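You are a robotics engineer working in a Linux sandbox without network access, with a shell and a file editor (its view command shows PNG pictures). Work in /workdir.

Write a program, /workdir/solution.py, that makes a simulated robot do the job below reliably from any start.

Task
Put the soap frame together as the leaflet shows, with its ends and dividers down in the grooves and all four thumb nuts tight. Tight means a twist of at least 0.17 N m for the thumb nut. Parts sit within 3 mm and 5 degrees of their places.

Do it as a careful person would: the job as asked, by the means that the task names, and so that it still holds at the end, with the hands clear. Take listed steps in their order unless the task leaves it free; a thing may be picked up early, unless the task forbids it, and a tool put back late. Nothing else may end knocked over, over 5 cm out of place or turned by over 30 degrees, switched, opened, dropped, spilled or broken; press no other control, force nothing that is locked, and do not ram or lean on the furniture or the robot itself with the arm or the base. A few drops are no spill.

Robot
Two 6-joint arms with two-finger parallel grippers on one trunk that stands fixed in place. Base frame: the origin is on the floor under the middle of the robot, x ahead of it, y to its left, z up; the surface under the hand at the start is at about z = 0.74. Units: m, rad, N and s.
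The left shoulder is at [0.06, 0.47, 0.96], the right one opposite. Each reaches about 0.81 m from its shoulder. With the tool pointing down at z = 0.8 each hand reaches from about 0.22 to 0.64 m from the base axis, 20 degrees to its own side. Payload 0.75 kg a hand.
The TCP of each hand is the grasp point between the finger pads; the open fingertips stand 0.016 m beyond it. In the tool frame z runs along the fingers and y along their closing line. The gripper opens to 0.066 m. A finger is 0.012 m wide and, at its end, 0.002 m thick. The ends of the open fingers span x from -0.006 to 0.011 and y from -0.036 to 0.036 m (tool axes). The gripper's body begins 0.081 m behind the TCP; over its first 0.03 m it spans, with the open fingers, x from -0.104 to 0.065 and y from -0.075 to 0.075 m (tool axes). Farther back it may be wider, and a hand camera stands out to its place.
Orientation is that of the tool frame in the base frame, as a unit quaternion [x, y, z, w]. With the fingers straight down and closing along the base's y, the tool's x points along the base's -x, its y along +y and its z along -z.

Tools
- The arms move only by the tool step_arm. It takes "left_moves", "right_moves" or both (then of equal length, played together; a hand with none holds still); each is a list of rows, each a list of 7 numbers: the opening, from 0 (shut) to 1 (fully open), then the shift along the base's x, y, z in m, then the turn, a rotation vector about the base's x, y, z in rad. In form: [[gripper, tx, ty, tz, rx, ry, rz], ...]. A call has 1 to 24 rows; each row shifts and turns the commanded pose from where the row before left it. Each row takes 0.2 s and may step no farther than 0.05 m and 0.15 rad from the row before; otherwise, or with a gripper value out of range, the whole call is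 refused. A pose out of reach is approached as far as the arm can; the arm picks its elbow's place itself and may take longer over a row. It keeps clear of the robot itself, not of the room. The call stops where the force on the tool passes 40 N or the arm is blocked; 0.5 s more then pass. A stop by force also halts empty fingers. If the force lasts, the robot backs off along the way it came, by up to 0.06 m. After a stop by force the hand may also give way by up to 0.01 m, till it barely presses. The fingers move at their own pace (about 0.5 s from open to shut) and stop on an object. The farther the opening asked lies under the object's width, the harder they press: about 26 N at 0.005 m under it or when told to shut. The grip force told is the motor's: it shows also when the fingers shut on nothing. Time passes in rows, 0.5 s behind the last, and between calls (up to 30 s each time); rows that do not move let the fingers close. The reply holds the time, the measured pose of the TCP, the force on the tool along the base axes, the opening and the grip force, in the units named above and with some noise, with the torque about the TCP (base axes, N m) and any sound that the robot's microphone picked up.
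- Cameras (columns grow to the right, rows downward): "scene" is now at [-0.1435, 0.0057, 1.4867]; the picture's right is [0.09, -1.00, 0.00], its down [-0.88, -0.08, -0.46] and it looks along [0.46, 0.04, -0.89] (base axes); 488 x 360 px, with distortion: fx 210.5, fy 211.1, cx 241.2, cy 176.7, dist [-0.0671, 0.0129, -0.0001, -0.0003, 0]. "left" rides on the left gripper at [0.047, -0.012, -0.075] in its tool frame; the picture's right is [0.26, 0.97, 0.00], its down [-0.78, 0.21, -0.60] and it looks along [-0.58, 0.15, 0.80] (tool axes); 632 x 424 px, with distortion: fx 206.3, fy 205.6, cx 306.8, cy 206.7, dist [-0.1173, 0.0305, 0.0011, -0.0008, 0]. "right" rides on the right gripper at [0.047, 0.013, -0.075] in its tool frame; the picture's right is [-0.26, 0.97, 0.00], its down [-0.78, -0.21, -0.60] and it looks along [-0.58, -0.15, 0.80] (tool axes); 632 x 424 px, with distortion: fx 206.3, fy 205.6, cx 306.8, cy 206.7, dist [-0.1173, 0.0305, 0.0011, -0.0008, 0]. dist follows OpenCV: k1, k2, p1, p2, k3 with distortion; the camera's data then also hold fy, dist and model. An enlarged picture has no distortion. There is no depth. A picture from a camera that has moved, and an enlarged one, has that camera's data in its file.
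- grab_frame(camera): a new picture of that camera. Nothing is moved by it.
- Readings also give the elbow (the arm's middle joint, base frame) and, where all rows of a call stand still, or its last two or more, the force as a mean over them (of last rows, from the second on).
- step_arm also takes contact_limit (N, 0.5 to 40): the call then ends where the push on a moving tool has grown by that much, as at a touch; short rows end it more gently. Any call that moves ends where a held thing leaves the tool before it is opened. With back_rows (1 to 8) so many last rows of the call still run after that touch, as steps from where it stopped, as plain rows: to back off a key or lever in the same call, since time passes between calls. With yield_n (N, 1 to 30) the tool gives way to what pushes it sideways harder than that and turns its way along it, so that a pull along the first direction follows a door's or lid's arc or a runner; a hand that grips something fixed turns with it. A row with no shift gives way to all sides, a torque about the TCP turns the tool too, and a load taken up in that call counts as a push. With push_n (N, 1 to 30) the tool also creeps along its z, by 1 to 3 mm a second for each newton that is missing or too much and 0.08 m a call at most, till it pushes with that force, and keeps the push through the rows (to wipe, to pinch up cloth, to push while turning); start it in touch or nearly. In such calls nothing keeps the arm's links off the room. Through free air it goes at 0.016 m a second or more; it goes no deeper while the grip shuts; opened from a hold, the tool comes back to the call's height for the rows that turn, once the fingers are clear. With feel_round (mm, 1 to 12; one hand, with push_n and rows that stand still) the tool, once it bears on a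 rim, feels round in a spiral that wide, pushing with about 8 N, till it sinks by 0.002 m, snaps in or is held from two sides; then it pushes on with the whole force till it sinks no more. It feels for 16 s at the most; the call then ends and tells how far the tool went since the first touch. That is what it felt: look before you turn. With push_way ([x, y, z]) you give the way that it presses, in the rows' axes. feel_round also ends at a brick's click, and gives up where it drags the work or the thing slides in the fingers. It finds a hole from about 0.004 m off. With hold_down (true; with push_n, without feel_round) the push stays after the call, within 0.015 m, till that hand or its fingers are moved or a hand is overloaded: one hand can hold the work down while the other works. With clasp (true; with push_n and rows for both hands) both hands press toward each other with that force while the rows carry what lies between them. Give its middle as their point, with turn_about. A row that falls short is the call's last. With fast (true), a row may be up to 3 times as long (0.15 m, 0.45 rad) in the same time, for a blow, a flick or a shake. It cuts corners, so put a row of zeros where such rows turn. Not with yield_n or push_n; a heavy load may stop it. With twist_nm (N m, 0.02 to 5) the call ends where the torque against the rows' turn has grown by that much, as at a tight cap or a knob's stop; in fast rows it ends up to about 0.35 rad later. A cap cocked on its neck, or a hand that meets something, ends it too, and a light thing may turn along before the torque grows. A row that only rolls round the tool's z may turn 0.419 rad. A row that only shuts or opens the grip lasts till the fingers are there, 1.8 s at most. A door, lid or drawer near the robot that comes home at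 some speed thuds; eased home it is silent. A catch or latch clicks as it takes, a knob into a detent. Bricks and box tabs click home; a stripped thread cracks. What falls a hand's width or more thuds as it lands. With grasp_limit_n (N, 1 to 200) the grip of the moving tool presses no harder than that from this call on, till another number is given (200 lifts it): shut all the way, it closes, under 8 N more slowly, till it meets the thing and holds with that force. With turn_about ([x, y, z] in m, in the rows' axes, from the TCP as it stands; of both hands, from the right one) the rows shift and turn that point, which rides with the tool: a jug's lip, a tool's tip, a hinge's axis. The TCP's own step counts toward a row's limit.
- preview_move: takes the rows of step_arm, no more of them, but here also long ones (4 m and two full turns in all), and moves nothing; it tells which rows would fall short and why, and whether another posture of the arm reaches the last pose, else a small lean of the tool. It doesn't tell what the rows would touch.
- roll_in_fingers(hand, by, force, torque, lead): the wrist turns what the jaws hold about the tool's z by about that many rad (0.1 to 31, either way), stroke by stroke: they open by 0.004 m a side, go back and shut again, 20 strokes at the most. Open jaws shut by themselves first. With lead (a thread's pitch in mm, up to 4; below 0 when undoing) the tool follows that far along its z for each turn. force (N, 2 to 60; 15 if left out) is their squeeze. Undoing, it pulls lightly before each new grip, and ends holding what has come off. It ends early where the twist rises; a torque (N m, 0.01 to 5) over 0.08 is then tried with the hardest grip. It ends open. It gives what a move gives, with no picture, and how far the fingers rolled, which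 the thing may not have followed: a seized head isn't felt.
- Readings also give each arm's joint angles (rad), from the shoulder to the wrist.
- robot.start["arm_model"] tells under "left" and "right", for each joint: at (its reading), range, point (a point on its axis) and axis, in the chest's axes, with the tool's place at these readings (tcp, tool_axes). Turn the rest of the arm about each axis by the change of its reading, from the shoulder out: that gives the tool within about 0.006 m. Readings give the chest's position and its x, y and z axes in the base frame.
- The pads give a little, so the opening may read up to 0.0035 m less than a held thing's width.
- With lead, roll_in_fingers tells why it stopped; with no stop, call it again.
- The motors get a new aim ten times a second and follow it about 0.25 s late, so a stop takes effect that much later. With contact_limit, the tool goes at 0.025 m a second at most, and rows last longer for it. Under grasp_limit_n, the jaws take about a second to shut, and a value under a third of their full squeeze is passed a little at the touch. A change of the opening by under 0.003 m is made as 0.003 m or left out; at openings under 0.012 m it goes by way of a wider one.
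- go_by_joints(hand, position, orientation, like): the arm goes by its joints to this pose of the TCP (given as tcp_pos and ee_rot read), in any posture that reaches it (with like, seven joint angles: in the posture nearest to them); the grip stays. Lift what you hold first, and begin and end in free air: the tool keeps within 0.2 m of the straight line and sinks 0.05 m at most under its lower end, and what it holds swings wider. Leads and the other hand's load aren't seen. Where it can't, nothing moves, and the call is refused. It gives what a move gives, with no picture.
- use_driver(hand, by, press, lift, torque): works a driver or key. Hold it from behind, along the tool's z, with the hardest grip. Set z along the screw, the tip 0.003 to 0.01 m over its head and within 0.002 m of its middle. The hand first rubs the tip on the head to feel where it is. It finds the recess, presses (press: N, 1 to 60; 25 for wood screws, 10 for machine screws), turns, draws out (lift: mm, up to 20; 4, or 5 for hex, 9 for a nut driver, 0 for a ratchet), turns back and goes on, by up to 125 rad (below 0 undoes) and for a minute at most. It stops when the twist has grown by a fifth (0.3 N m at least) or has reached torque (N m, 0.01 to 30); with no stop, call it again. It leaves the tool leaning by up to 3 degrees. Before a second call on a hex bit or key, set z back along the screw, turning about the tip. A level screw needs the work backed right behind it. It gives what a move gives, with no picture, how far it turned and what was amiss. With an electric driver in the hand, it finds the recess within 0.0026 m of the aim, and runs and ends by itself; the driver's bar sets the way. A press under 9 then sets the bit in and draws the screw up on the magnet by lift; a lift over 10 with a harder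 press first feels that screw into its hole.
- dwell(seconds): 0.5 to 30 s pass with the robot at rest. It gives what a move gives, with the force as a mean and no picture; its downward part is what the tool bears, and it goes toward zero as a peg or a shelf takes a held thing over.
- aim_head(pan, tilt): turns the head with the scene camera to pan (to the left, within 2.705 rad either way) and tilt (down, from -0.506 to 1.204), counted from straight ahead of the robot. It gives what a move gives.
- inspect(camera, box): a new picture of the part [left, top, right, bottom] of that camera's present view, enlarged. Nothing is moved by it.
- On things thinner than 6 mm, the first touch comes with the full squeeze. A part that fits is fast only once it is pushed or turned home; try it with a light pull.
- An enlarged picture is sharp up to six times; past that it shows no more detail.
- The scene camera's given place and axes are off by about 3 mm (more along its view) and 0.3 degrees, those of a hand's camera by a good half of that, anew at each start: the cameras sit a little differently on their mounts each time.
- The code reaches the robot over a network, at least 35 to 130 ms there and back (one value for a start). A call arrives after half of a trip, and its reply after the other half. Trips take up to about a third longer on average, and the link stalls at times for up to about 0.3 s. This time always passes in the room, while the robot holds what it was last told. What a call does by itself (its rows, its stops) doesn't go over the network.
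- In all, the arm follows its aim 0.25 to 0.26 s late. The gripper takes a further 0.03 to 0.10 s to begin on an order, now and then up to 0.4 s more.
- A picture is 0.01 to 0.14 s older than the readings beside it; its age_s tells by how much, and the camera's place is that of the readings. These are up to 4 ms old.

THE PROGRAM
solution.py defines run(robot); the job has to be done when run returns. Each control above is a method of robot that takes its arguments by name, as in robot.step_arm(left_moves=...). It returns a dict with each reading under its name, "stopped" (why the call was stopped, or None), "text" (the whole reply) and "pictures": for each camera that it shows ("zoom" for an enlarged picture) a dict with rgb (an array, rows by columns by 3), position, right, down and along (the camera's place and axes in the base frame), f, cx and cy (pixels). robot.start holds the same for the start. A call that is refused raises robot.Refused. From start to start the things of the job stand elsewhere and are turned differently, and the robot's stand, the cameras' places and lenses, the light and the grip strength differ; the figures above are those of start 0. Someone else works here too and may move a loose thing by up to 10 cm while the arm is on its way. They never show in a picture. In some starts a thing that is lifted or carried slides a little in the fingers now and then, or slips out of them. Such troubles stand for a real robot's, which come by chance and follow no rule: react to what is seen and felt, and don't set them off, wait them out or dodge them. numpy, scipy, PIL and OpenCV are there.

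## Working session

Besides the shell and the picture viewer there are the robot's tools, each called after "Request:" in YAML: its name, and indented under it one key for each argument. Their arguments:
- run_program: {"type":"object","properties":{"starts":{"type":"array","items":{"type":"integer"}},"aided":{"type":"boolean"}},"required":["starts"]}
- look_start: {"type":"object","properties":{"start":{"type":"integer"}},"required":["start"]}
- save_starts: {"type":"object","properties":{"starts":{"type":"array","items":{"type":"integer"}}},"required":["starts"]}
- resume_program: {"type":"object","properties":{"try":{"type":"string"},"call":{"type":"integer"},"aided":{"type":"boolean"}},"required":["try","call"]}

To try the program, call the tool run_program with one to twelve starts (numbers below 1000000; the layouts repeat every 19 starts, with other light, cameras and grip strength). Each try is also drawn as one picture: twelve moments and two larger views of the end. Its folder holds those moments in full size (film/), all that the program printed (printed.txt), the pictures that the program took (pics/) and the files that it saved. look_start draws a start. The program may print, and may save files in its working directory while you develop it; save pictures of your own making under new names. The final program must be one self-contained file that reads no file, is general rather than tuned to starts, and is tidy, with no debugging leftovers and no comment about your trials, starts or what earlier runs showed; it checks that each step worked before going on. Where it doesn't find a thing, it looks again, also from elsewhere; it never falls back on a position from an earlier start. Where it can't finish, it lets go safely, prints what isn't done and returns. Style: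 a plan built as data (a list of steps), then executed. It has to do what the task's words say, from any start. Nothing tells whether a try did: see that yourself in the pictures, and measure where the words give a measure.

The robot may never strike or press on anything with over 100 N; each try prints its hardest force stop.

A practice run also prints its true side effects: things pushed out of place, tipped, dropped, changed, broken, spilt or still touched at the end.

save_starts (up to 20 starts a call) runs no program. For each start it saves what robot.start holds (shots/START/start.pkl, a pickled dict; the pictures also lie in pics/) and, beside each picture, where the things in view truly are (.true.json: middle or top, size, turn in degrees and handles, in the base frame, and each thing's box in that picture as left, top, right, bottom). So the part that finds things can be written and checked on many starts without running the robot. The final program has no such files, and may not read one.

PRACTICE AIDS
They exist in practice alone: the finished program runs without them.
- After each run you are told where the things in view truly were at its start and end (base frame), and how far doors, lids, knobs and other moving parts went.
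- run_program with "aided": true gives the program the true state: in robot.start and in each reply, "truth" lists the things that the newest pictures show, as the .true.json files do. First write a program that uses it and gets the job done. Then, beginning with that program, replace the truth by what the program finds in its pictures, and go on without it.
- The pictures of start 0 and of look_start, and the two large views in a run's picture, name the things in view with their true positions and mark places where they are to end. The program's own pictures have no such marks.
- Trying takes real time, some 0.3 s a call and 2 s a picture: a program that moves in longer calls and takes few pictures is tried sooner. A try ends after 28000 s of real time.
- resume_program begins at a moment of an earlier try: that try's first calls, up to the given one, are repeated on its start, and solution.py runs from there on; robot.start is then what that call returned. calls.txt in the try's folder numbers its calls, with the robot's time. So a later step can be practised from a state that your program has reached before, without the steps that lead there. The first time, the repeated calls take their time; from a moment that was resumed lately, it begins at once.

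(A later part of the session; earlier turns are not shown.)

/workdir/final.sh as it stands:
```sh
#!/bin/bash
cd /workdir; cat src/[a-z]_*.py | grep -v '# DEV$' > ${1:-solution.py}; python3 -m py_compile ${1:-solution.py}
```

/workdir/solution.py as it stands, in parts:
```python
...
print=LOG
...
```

Request:
run_program:
  starts: [112,113,114,115,116,117,118,2005,2009,2010,2000,2006]

```text
start 112: the program ran to its end; ended at 1423 s after 1271 calls; force stops 0; side effects: none; picture: runs/027_start112/film.png
truly, at the start (base frame, m): studded frame base middle [0.441, 0.222, 0.795], turned -18.0 degrees; grooved side middle [0.444, 0.499, 0.779], turned 93.0 degrees; grooved side middle [0.529, 0.492, 0.779], turned -107.0 degrees; end board middle [0.389, 0.0, 0.779], turned -90.0 degrees; end board middle [0.389, -0.046, 0.779], turned -90.0 degrees; divider middle [0.389, -0.092, 0.779], turned -90.0 degrees; divider middle [0.389, -0.138, 0.779], turned -90.0 degrees; divider middle [0.389, -0.184, 0.779], turned -90.0 degrees; thumb nut middle [0.591, -0.069, 0.757], turned 35.0 degrees; thumb nut middle [0.537, -0.1, 0.757], turned -54.0 degrees; thumb nut middle [0.353, 0.066, 0.757], turned -30.0 degrees; thumb nut middle [0.576, -0.204, 0.757], turned 93.0 degrees; soap frame work board middle [0.468, 0.185, 0.751], turned -90.0 degrees
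truly, at the end (base frame, m): studded frame base middle [0.434, 0.225, 0.795], turned -18.0 degrees; grooved side middle [0.448, 0.267, 0.799], turned 162.0 degrees; grooved side middle [0.421, 0.182, 0.799], turned -18.0 degrees; end board middle [0.346, 0.254, 0.799], turned -18.0 degrees; end board middle [0.524, 0.197, 0.799], turned 162.0 degrees; divider middle [0.391, 0.24, 0.799], turned 163.0 degrees; divider middle [0.479, 0.21, 0.799], turned 162.0 degrees; divider middle [0.435, 0.226, 0.799], turned -18.0 degrees; thumb nut middle [0.532, 0.147, 0.837], turned -103.0 degrees; thumb nut middle [0.336, 0.302, 0.837], turned 19.0 degrees; thumb nut middle [0.309, 0.219, 0.837], turned -9.0 degrees; thumb nut middle [0.559, 0.231, 0.837], turned -57.0 degrees
[]
real 2592 cpu 152

start 113: the program ran to its end; ended at 1654 s after 1499 calls; force stops 0; side effects: none; picture: runs/027_start113/film.png
truly, at the start (base frame, m): studded frame base middle [0.415, 0.066, 0.795], turned -172.0 degrees; grooved side middle [0.351, 0.342, 0.779], turned -90.0 degrees; grooved side middle [0.486, 0.317, 0.779], turned -55.0 degrees; end board middle [0.356, -0.122, 0.779], turned -90.0 degrees; end board middle [0.356, -0.168, 0.779], turned -90.0 degrees; divider middle [0.357, -0.214, 0.779], turned -90.0 degrees; divider middle [0.357, -0.26, 0.779], turned -90.0 degrees; divider middle [0.357, -0.306, 0.779], turned -90.0 degrees; thumb nut middle [0.581, -0.135, 0.757], turned 124.0 degrees; thumb nut middle [0.557, -0.307, 0.757], turned 102.0 degrees; thumb nut middle [0.434, -0.258, 0.757], turned -131.0 degrees; thumb nut middle [0.569, -0.247, 0.757], turned -98.0 degrees; soap frame work board middle [0.435, 0.064, 0.751],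 turned -90.0 degrees; soap frame leaflet middle [0.766, -0.034, 0.873], turned -93.0 degrees
truly, at the end (base frame, m): studded frame base middle [0.398, 0.141, 0.795], turned -144.0 degrees; grooved side middle [0.372, 0.178, 0.799], turned -144.0 degrees; grooved side middle [0.424, 0.105, 0.799], turned 36.0 degrees; end board middle [0.475, 0.195, 0.799], turned -144.0 degrees; end board middle [0.322, 0.088, 0.799], turned -144.0 degrees; divider middle [0.437, 0.167, 0.799], turned 36.0 degrees; divider middle [0.362, 0.114, 0.799], turned 36.0 degrees; divider middle [0.398, 0.141, 0.799], turned 36.0 degrees; thumb nut middle [0.519, 0.174, 0.837], turned -23.0 degrees; thumb nut middle [0.329, 0.037, 0.837], turned 14.0 degrees; thumb nut middle [0.467, 0.246, 0.837], turned 73.0 degrees; thumb nut middle [0.278, 0.108, 0.837], turned -156.0 degrees
[]
real 3134 cpu 159

start 114: the program ran to its end; ended at 1439 s after 1401 calls; force stops 0; side effects: none; picture: runs/027_start114/film.png
truly, at the start (base frame, m): studded frame base middle [0.429, 0.133, 0.795], turned 165.0 degrees; grooved side middle [0.367, 0.494, 0.779], turned 115.0 degrees; grooved side middle [0.512, 0.455, 0.779], turned -90.0 degrees; end board middle [0.343, -0.011, 0.779], turned -90.0 degrees; end board middle [0.343, -0.057, 0.779], turned -90.0 degrees; divider middle [0.343, -0.103, 0.779], turned -90.0 degrees; divider middle [0.343, -0.149, 0.779], turned -90.0 degrees; divider middle [0.343, -0.195, 0.779], turned -90.0 degrees; thumb nut middle [0.532, -0.2, 0.757], turned -162.0 degrees; thumb nut middle [0.57, -0.094, 0.757], turned 151.0 degrees; thumb nut middle [0.419, -0.24, 0.757], turned -116.0 degrees; thumb nut middle [0.268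, -0.072, 0.757], turned -89.0 degrees; soap frame work board middle [0.422, 0.174, 0.751], turned -90.0 degrees
truly, at the end (base frame, m): studded frame base middle [0.392, 0.201, 0.795], turned 155.0 degrees; grooved side middle [0.411, 0.242, 0.799], turned 155.0 degrees; grooved side middle [0.372, 0.161, 0.799], turned -25.0 degrees; end board middle [0.307, 0.241, 0.799], turned 155.0 degrees; end board middle [0.476, 0.162, 0.799], turned 155.0 degrees; divider middle [0.434, 0.183, 0.799], turned -25.0 degrees; divider middle [0.391, 0.201, 0.799], turned -25.0 degrees; divider middle [0.349, 0.221, 0.799], turned -25.0 degrees; thumb nut middle [0.304, 0.291, 0.837], turned -86.0 degrees; thumb nut middle [0.479, 0.112, 0.837], turned 125.0 degrees; thumb nut middle [0.516, 0.192, 0.837], turned 4.0 degrees; thumb nut middle [0.267, 0.211, 0.837], turned 179.0 degrees
[]
real 2715 cpu 173

start 115: the program ran to its end; ended at 1811 s after 1701 calls; force stops 0; side effects: none; picture: runs/027_start115/film.png
truly, at the start (base frame, m): studded frame base middle [0.479, 0.046, 0.795], turned 6.0 degrees; grooved side middle [0.367, 0.334, 0.779], turned -87.0 degrees; grooved side middle [0.53, 0.416, 0.779], turned -152.0 degrees; end board middle [0.413, -0.085, 0.779], turned -91.0 degrees; end board middle [0.412, -0.131, 0.779], turned -91.0 degrees; divider middle [0.411, -0.177, 0.779], turned -91.0 degrees; divider middle [0.41, -0.223, 0.779], turned -91.0 degrees; divider middle [0.409, -0.269, 0.779], turned -91.0 degrees; thumb nut middle [0.445, 0.187, 0.757], turned 144.0 degrees; thumb nut middle [0.548, -0.125, 0.757], turned 99.0 degrees; thumb nut middle [0.458, -0.336, 0.752], turned -1.0 degrees; thumb nut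 middle [0.643, -0.133, 0.757], turned -130.0 degrees; soap frame work board middle [0.496, 0.099, 0.751], turned -91.0 degrees
truly, at the end (base frame, m): studded frame base middle [0.449, 0.176, 0.795], turned 51.0 degrees; grooved side middle [0.484, 0.148, 0.799], turned 51.0 degrees; grooved side middle [0.414, 0.204, 0.799], turned -129.0 degrees; end board middle [0.508, 0.249, 0.799], turned -129.0 degrees; end board middle [0.391, 0.103, 0.799], turned -129.0 degrees; divider middle [0.479, 0.211, 0.799], turned -130.0 degrees; divider middle [0.448, 0.177, 0.799], turned -129.0 degrees; divider middle [0.421, 0.14, 0.799], turned -129.0 degrees; thumb nut middle [0.488, 0.295, 0.837], turned -29.0 degrees; thumb nut middle [0.411, 0.057, 0.837], turned 133.0 degrees; thumb nut middle [0.342, 0.112, 0.837], turned 43.0 degrees; thumb nut middle [0.557, 0.24, 0.837], turned -153.0 degrees
[]
real 3284 cpu 181

start 116: the program ran to its end; ended at 1459 s after 1390 calls; force stops 0; side effects: none; picture: runs/027_start116/film.png
truly, at the start (base frame, m): studded frame base middle [0.436, 0.147, 0.795], turned -88.0 degrees; grooved side middle [0.293, 0.363, 0.779], turned -102.0 degrees; grooved side middle [0.506, 0.462, 0.779], turned -110.0 degrees; end board middle [0.362, -0.04, 0.779], turned -88.0 degrees; end board middle [0.364, -0.086, 0.779], turned -88.0 degrees; divider middle [0.365, -0.132, 0.779], turned -88.0 degrees; divider middle [0.367, -0.178, 0.779], turned -88.0 degrees; divider middle [0.368, -0.224, 0.779], turned -88.0 degrees; thumb nut middle [0.587, -0.08, 0.757], turned -166.0 degrees; thumb nut middle [0.585, 0.102, 0.757], turned -98.0 degrees; thumb nut middle [0.35, -0.297, 0.748], turned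 33.0 degrees; thumb nut middle [0.493, -0.198, 0.757], turned -103.0 degrees; soap frame work board middle [0.436, 0.147, 0.751], turned -88.0 degrees
truly, at the end (base frame, m): studded frame base middle [0.402, 0.184, 0.795], turned -101.0 degrees; grooved side middle [0.446, 0.175, 0.799], turned 79.0 degrees; grooved side middle [0.359, 0.192, 0.799], turned -101.0 degrees; end board middle [0.422, 0.276, 0.799], turned 78.0 degrees; end board middle [0.385, 0.091, 0.799], turned -102.0 degrees; divider middle [0.394, 0.138, 0.799], turned -102.0 degrees; divider middle [0.402, 0.184, 0.799], turned 78.0 degrees; divider middle [0.413, 0.228, 0.799], turned 78.0 degrees; thumb nut middle [0.336, 0.078, 0.837], turned -118.0 degrees; thumb nut middle [0.382, 0.307, 0.837], turned 11.0 degrees; thumb nut middle [0.469, 0.29, 0.837], turned -132.0 degrees; thumb nut middle [0.423, 0.061, 0.837], turned 24.0 degrees
[]
real 2762 cpu 168

start 117: the program ran to its end; ended at 1446 s after 1399 calls; force stops 0; side effects: none; picture: runs/027_start117/film.png
truly, at the start (base frame, m): studded frame base middle [0.439, 0.22, 0.795], turned -90.0 degrees; grooved side middle [0.404, 0.531, 0.779], turned -140.0 degrees; grooved side middle [0.592, 0.318, 0.779], turned 89.0 degrees; end board middle [0.361, 0.035, 0.779], turned -90.0 degrees; end board middle [0.361, -0.011, 0.779], turned -90.0 degrees; divider middle [0.361, -0.057, 0.779], turned -90.0 degrees; divider middle [0.362, -0.103, 0.779], turned -90.0 degrees; divider middle [0.362, -0.149, 0.779], turned -90.0 degrees; thumb nut middle [0.574, 0.027, 0.757], turned 38.0 degrees; thumb nut middle [0.28, 0.066, 0.757], turned 58.0 degrees; thumb nut middle [0.282, -0.209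, 0.751], turned -172.0 degrees; thumb nut middle [0.443, -0.171, 0.757], turned -16.0 degrees; soap frame work board middle [0.439, 0.22, 0.751], turned -90.0 degrees; soap frame leaflet middle [0.744, 0.125, 0.873], turned -84.0 degrees
truly, at the end (base frame, m): studded frame base middle [0.397, 0.223, 0.795], turned -98.0 degrees; grooved side middle [0.353, 0.228, 0.799], turned -98.0 degrees; grooved side middle [0.442, 0.217, 0.799], turned 82.0 degrees; end board middle [0.412, 0.315, 0.799], turned -98.0 degrees; end board middle [0.385, 0.13, 0.799], turned 83.0 degrees; divider middle [0.404, 0.268, 0.799], turned 83.0 degrees; divider middle [0.399, 0.222, 0.799], turned -97.0 degrees; divider middle [0.391, 0.177, 0.799], turned -97.0 degrees; thumb nut middle [0.337, 0.113, 0.837], turned 167.0 degrees; thumb nut middle [0.37, 0.345, 0.837], turned 112.0 degrees; thumb nut middle [0.457, 0.332, 0.837], turned -84.0 degrees; thumb nut middle [0.424, 0.101, 0.837], turned -123.0 degrees
[]
real 2689 cpu 163

start 118: the program ran to its end; ended at 1319 s after 1313 calls; force stops 0; side effects: none; picture: runs/027_start118/film.png
truly, at the start (base frame, m): studded frame base middle [0.378, 0.208, 0.795], turned -115.0 degrees; grooved side middle [0.427, 0.489, 0.779], turned -25.0 degrees; grooved side middle [0.549, 0.245, 0.779], turned 102.0 degrees; end board middle [0.345, -0.036, 0.779], turned -91.0 degrees; end board middle [0.344, -0.082, 0.779], turned -91.0 degrees; divider middle [0.343, -0.128, 0.779], turned -91.0 degrees; divider middle [0.343, -0.174, 0.779], turned -91.0 degrees; divider middle [0.342, -0.22, 0.779], turned -91.0 degrees; thumb nut middle [0.539, -0.217, 0.757], turned 83.0 degrees; thumb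 nut middle [0.559, -0.075, 0.757], turned 122.0 degrees; thumb nut middle [0.546, -0.021, 0.757], turned -68.0 degrees; thumb nut middle [0.292, 0.0, 0.757], turned -48.0 degrees; soap frame work board middle [0.427, 0.148, 0.751], turned -91.0 degrees; soap frame leaflet middle [0.765, 0.202, 0.873], turned -85.0 degrees
truly, at the end (base frame, m): studded frame base middle [0.371, 0.207, 0.795], turned -116.0 degrees; grooved side middle [0.331, 0.226, 0.799], turned -116.0 degrees; grooved side middle [0.411, 0.187, 0.799], turned 64.0 degrees; end board middle [0.33, 0.123, 0.799], turned 64.0 degrees; end board middle [0.413, 0.291, 0.799], turned 64.0 degrees; divider middle [0.391, 0.248, 0.799], turned 63.0 degrees; divider middle [0.37, 0.207, 0.799], turned 64.0 degrees; divider middle [0.35, 0.165, 0.799], turned 64.0 degrees; thumb nut middle [0.28, 0.121, 0.837], turned 162.0 degrees; thumb nut middle [0.461, 0.293, 0.837], turned -18.0 degrees; thumb nut middle [0.382, 0.332, 0.837], turned 14.0 degrees; thumb nut middle [0.359, 0.083, 0.837], turned -90.0 degrees
[]
real 2502 cpu 141

start 2005: the program ran to its end; ended at 1410 s after 1406 calls; force stops 0; side effects: none; picture: runs/027_start2005/film.png
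truly, at the start (base frame, m): studded frame base middle [0.384, 0.208, 0.795], turned -90.0 degrees; grooved side middle [0.237, 0.313, 0.779], turned -96.0 degrees; grooved side middle [0.522, 0.507, 0.779], turned 17.0 degrees; end board middle [0.304, 0.023, 0.779], turned -90.0 degrees; end board middle [0.305, -0.023, 0.779], turned -90.0 degrees; divider middle [0.305, -0.069, 0.779], turned -90.0 degrees; divider middle [0.305, -0.115, 0.779], turned -90.0 degrees; divider middle [0.305, -0.161, 0.779], turned -90.0 degrees; thumb nut middle [0.554, -0.071, 0.757], turned 73.0 degrees; thumb nut middle [0.505, -0.221, 0.75], turned -154.0 degrees; thumb nut middle [0.482, 0.128, 0.757], turned -24.0 degrees; thumb nut middle [0.512, 0.069, 0.757], turned -64.0 degrees; soap frame work board middle [0.384, 0.208, 0.751], turned -90.0 degrees
truly, at the end (base frame, m): studded frame base middle [0.378, 0.208, 0.795], turned -92.0 degrees; grooved side middle [0.422, 0.207, 0.799], turned 88.0 degrees; grooved side middle [0.334, 0.209, 0.799], turned -91.0 degrees; end board middle [0.381, 0.302, 0.799], turned -92.0 degrees; end board middle [0.376, 0.115, 0.799], turned -91.0 degrees; divider middle [0.379, 0.255, 0.799], turned 89.0 degrees; divider middle [0.378, 0.162, 0.799], turned 89.0 degrees; divider middle [0.379, 0.209, 0.799], turned 89.0 degrees; thumb nut middle [0.418, 0.09, 0.837], turned 132.0 degrees; thumb nut middle [0.33, 0.092, 0.837], turned 6.0 degrees; thumb nut middle [0.337, 0.326, 0.837], turned -141.0 degrees; thumb nut middle [0.425, 0.324, 0.837], turned 44.0 degrees
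[]
real 2829 cpu 162

start 2009: the program ran to its end; ended at 1714 s after 1712 calls; force stops 0; side effects: none; picture: runs/027_start2009/film.png
truly, at the start (base frame, m): studded frame base middle [0.394, 0.005, 0.795], turned -175.0 degrees; grooved side middle [0.438, 0.326, 0.779], turned -121.0 degrees; grooved side middle [0.286, 0.227, 0.779], turned -94.0 degrees; end board middle [0.348, -0.124, 0.779], turned -90.0 degrees; end board middle [0.348, -0.17, 0.779], turned -90.0 degrees; divider middle [0.348, -0.216, 0.779], turned -90.0 degrees; divider middle [0.348, -0.262, 0.779], turned -90.0 degrees; divider middle [0.347, -0.308, 0.779], turned -90.0 degrees; thumb nut middle [0.386, -0.386, 0.748], turned 13.0 degrees; thumb nut middle [0.539, -0.191, 0.757], turned -133.0 degrees; thumb nut middle [0.437, -0.136, 0.757], turned -93.0 degrees; thumb nut middle [0.519, -0.352, 0.757], turned 175.0 degrees; soap frame work board middle [0.43, 0.061, 0.751], turned -90.0 degrees
truly, at the end (base frame, m): studded frame base middle [0.39, 0.08, 0.795], turned -140.0 degrees; grooved side middle [0.363, 0.115, 0.799], turned -140.0 degrees; grooved side middle [0.419, 0.045, 0.799], turned 39.0 degrees; end board middle [0.318, 0.021, 0.799], turned -141.0 degrees; end board middle [0.464, 0.138, 0.799], turned 39.0 degrees; divider middle [0.355, 0.052, 0.799], turned -141.0 degrees; divider middle [0.427, 0.108, 0.799], turned 39.0 degrees; divider middle [0.391, 0.079, 0.799], turned 39.0 degrees; thumb nut middle [0.509, 0.12, 0.837], turned -89.0 degrees; thumb nut middle [0.272, 0.039, 0.837], turned -171.0 degrees; thumb nut middle [0.453, 0.188, 0.837], turned -78.0 degrees; thumb nut middle [0.328, -0.029, 0.837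], turned -167.0 degrees
[]
real 3365 cpu 187

start 2010: the program ran to its end; ended at 1641 s after 1578 calls; force stops 0; side effects: none; picture: runs/027_start2010/film.png
truly, at the start (base frame, m): studded frame base middle [0.525, 0.108, 0.795], turned 88.0 degrees; grooved side middle [0.4, 0.397, 0.779], turned 103.0 degrees; grooved side middle [0.586, 0.412, 0.779], turned 10.0 degrees; end board middle [0.348, -0.097, 0.779], turned -90.0 degrees; end board middle [0.348, -0.143, 0.779], turned -90.0 degrees; divider middle [0.347, -0.189, 0.779], turned -90.0 degrees; divider middle [0.347, -0.235, 0.779], turned -90.0 degrees; divider middle [0.347, -0.281, 0.779], turned -90.0 degrees; thumb nut middle [0.324, 0.138, 0.757], turned -67.0 degrees; thumb nut middle [0.397, -0.043, 0.757], turned 13.0 degrees; thumb nut middle [0.529, -0.12, 0.757], turned -60.0 degrees; thumb nut middle [0.267, -0.28, 0.757], turned 109.0 degrees; soap frame work board middle [0.429, 0.087, 0.751], turned -90.0 degrees; soap frame leaflet middle [0.753, 0.014, 0.873], turned -91.0 degrees
truly, at the end (base frame, m): studded frame base middle [0.441, 0.192, 0.795], turned 48.0 degrees; grooved side middle [0.474, 0.163, 0.799], turned 48.0 degrees; grooved side middle [0.409, 0.221, 0.799], turned -132.0 degrees; end board middle [0.379, 0.122, 0.799], turned -133.0 degrees; end board middle [0.505, 0.262, 0.799], turned 47.0 degrees; divider middle [0.442, 0.191, 0.799], turned 48.0 degrees; divider middle [0.411, 0.158, 0.799], turned 48.0 degrees; divider middle [0.472, 0.226, 0.799], turned 47.0 degrees; thumb nut middle [0.487, 0.308, 0.837], turned -7.0 degrees; thumb nut middle [0.395, 0.076, 0.837], turned -102.0 degrees; thumb nut middle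 [0.553, 0.249, 0.837], turned 107.0 degrees; thumb nut middle [0.33, 0.135, 0.837], turned 136.0 degrees
[]
real 3077 cpu 195

start 2000: the program ran to its end; ended at 1459 s after 1425 calls; force stops 0; side effects: none; picture: runs/027_start2000/film.png
truly, at the start (base frame, m): studded frame base middle [0.428, 0.033, 0.795], turned -90.0 degrees; grooved side middle [0.41, 0.381, 0.779], turned 140.0 degrees; grooved side middle [0.543, 0.283, 0.779], turned -90.0 degrees; end board middle [0.348, -0.152, 0.779], turned -90.0 degrees; end board middle [0.349, -0.198, 0.779], turned -90.0 degrees; divider middle [0.349, -0.244, 0.779], turned -90.0 degrees; divider middle [0.349, -0.29, 0.779], turned -90.0 degrees; divider middle [0.349, -0.336, 0.779], turned -90.0 degrees; thumb nut middle [0.564, -0.055, 0.757], turned 159.0 degrees; thumb nut middle [0.324, -0.365, 0.757], turned -95.0 degrees; thumb nut middle [0.28, -0.396, 0.751], turned -152.0 degrees; thumb nut middle [0.527, -0.367, 0.757], turned -5.0 degrees; soap frame work board middle [0.428, 0.033, 0.751], turned -90.0 degrees; soap frame leaflet middle [0.732, 0.162, 0.873], turned -95.0 degrees
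truly, at the end (base frame, m): studded frame base middle [0.383, 0.054, 0.795], turned -97.0 degrees; grooved side middle [0.339, 0.06, 0.799], turned -98.0 degrees; grooved side middle [0.426, 0.049, 0.799], turned 82.0 degrees; end board middle [0.371, -0.038, 0.799], turned -97.0 degrees; end board middle [0.396, 0.147, 0.799], turned 82.0 degrees; divider middle [0.39, 0.1, 0.799], turned -97.0 degrees; divider middle [0.377, 0.01, 0.799], turned 83.0 degrees; divider middle [0.384, 0.055, 0.799], turned 83.0 degrees; thumb nut middle [0.324, -0.056, 0.837], turned 170.0 degrees; thumb nut middle [0.442, 0.164, 0.837], turned -113.0 degrees; thumb nut middle [0.354, 0.176, 0.837], turned 14.0 degrees; thumb nut middle [0.411, -0.068, 0.837], turned -155.0 degrees
[]
real 2757 cpu 158

start 2006: the program ran to its end; ended at 1676 s after 1595 calls; force stops 0; side effects: none; picture: runs/027_start2006/film.png
truly, at the start (base frame, m): studded frame base middle [0.389, 0.084, 0.795], turned 95.0 degrees; grooved side middle [0.483, 0.391, 0.779], turned 87.0 degrees; grooved side middle [0.547, 0.303, 0.779], turned -88.0 degrees; end board middle [0.365, -0.138, 0.779], turned -88.0 degrees; end board middle [0.367, -0.183, 0.779], turned -88.0 degrees; divider middle [0.368, -0.229, 0.779], turned -88.0 degrees; divider middle [0.37, -0.275, 0.779], turned -88.0 degrees; divider middle [0.371, -0.321, 0.779], turned -88.0 degrees; thumb nut middle [0.535, 0.074, 0.757], turned -130.0 degrees; thumb nut middle [0.574, -0.242, 0.757], turned -140.0 degrees; thumb nut middle [0.549, -0.318, 0.757], turned 145.0 degrees; thumb nut middle [0.301, -0.351, 0.757], turned -56.0 degrees; soap frame work board middle [0.44, 0.05, 0.751], turned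 -88.0 degrees; soap frame leaflet middle [0.763, 0.074, 0.873], turned -97.0 degrees
truly, at the end (base frame, m): studded frame base middle [0.372, 0.066, 0.795], turned 95.0 degrees; grooved side middle [0.416, 0.071, 0.799], turned 95.0 degrees; grooved side middle [0.328, 0.063, 0.799], turned -85.0 degrees; end board middle [0.365, 0.16, 0.799], turned -85.0 degrees; end board middle [0.38, -0.028, 0.799], turned -85.0 degrees; divider middle [0.376, 0.021, 0.799], turned 95.0 degrees; divider middle [0.372, 0.067, 0.799], turned 95.0 degrees; divider middle [0.369, 0.112, 0.799], turned 95.0 degrees; thumb nut middle [0.318, 0.179, 0.837], turned 21.0 degrees; thumb nut middle [0.339, -0.054, 0.837], turned -87.0 degrees; thumb nut middle [0.426, -0.046, 0.837], turned 91.0 degrees; thumb nut middle [0.406, 0.187, 0.837], turned 45.0 degrees
[]
real 3161 cpu 178
```

```bash
cd /workdir && grep -E "^[0-9]+ (place|screw_down|find_kit|bring_within|stand_clear|survey).*:" runs/027_start*/detail.txt | cut -c1-160; ./final.sh && wc -l solution.py && grep -nE "dev_|show\(|draw\(|link\.n|DEV|open\(" solution.py; OMP_NUM_THREADS=1 python -c "import solution; print('ok')"
```

```text
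runs/027_start114/detail.txt:325 place second divider: the divider has slipped in the left fingers
runs/027_start115/detail.txt:137 place first side: the side does not enter its seat
runs/027_start116/detail.txt:824 screw_down second nut: an arm was stopped: stopped in row 1 (left hand): the held thing left the tool; the commanded pose is no
runs/027_start116/detail.txt:919 place third nut: the nut is not seen where it was thought to be
runs/027_start117/detail.txt:348 place third divider: the nut is no longer seen where it was
runs/027_start117/detail.txt:616 place second nut: an arm was stopped: stopped in row 4 (right hand): the held thing left the tool; the commanded pose is now th
runs/027_start117/detail.txt:895 screw_down second nut: an arm was stopped: stopped in row 1 (left hand): the held thing left the tool; the commanded pose is no
runs/027_start2005/detail.txt:884 place third nut: the nut is not seen where it was thought to be
runs/027_start2005/detail.txt:1144 place fourth nut: the nut is not seen where it was thought to be
runs/027_start2006/detail.txt:503 place third divider: the divider sticks on its way down
runs/027_start2010/detail.txt:760 screw_down second nut: the base is no longer seen where it was
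runs/027_start2010/detail.txt:951 place third nut: an arm was stopped: stopped in row 1 (right hand): the held thing left the tool; the commanded pose is now th
runs/027_start2010/detail.txt:978 place third nut: an arm was stopped: stopped in row 4 (right hand): the held thing left the tool; the commanded pose is now th
runs/027_start2010/detail.txt:1246 place fourth nut: no nut is found that an arm can bring to its seat
2187 solution.py
ok
```

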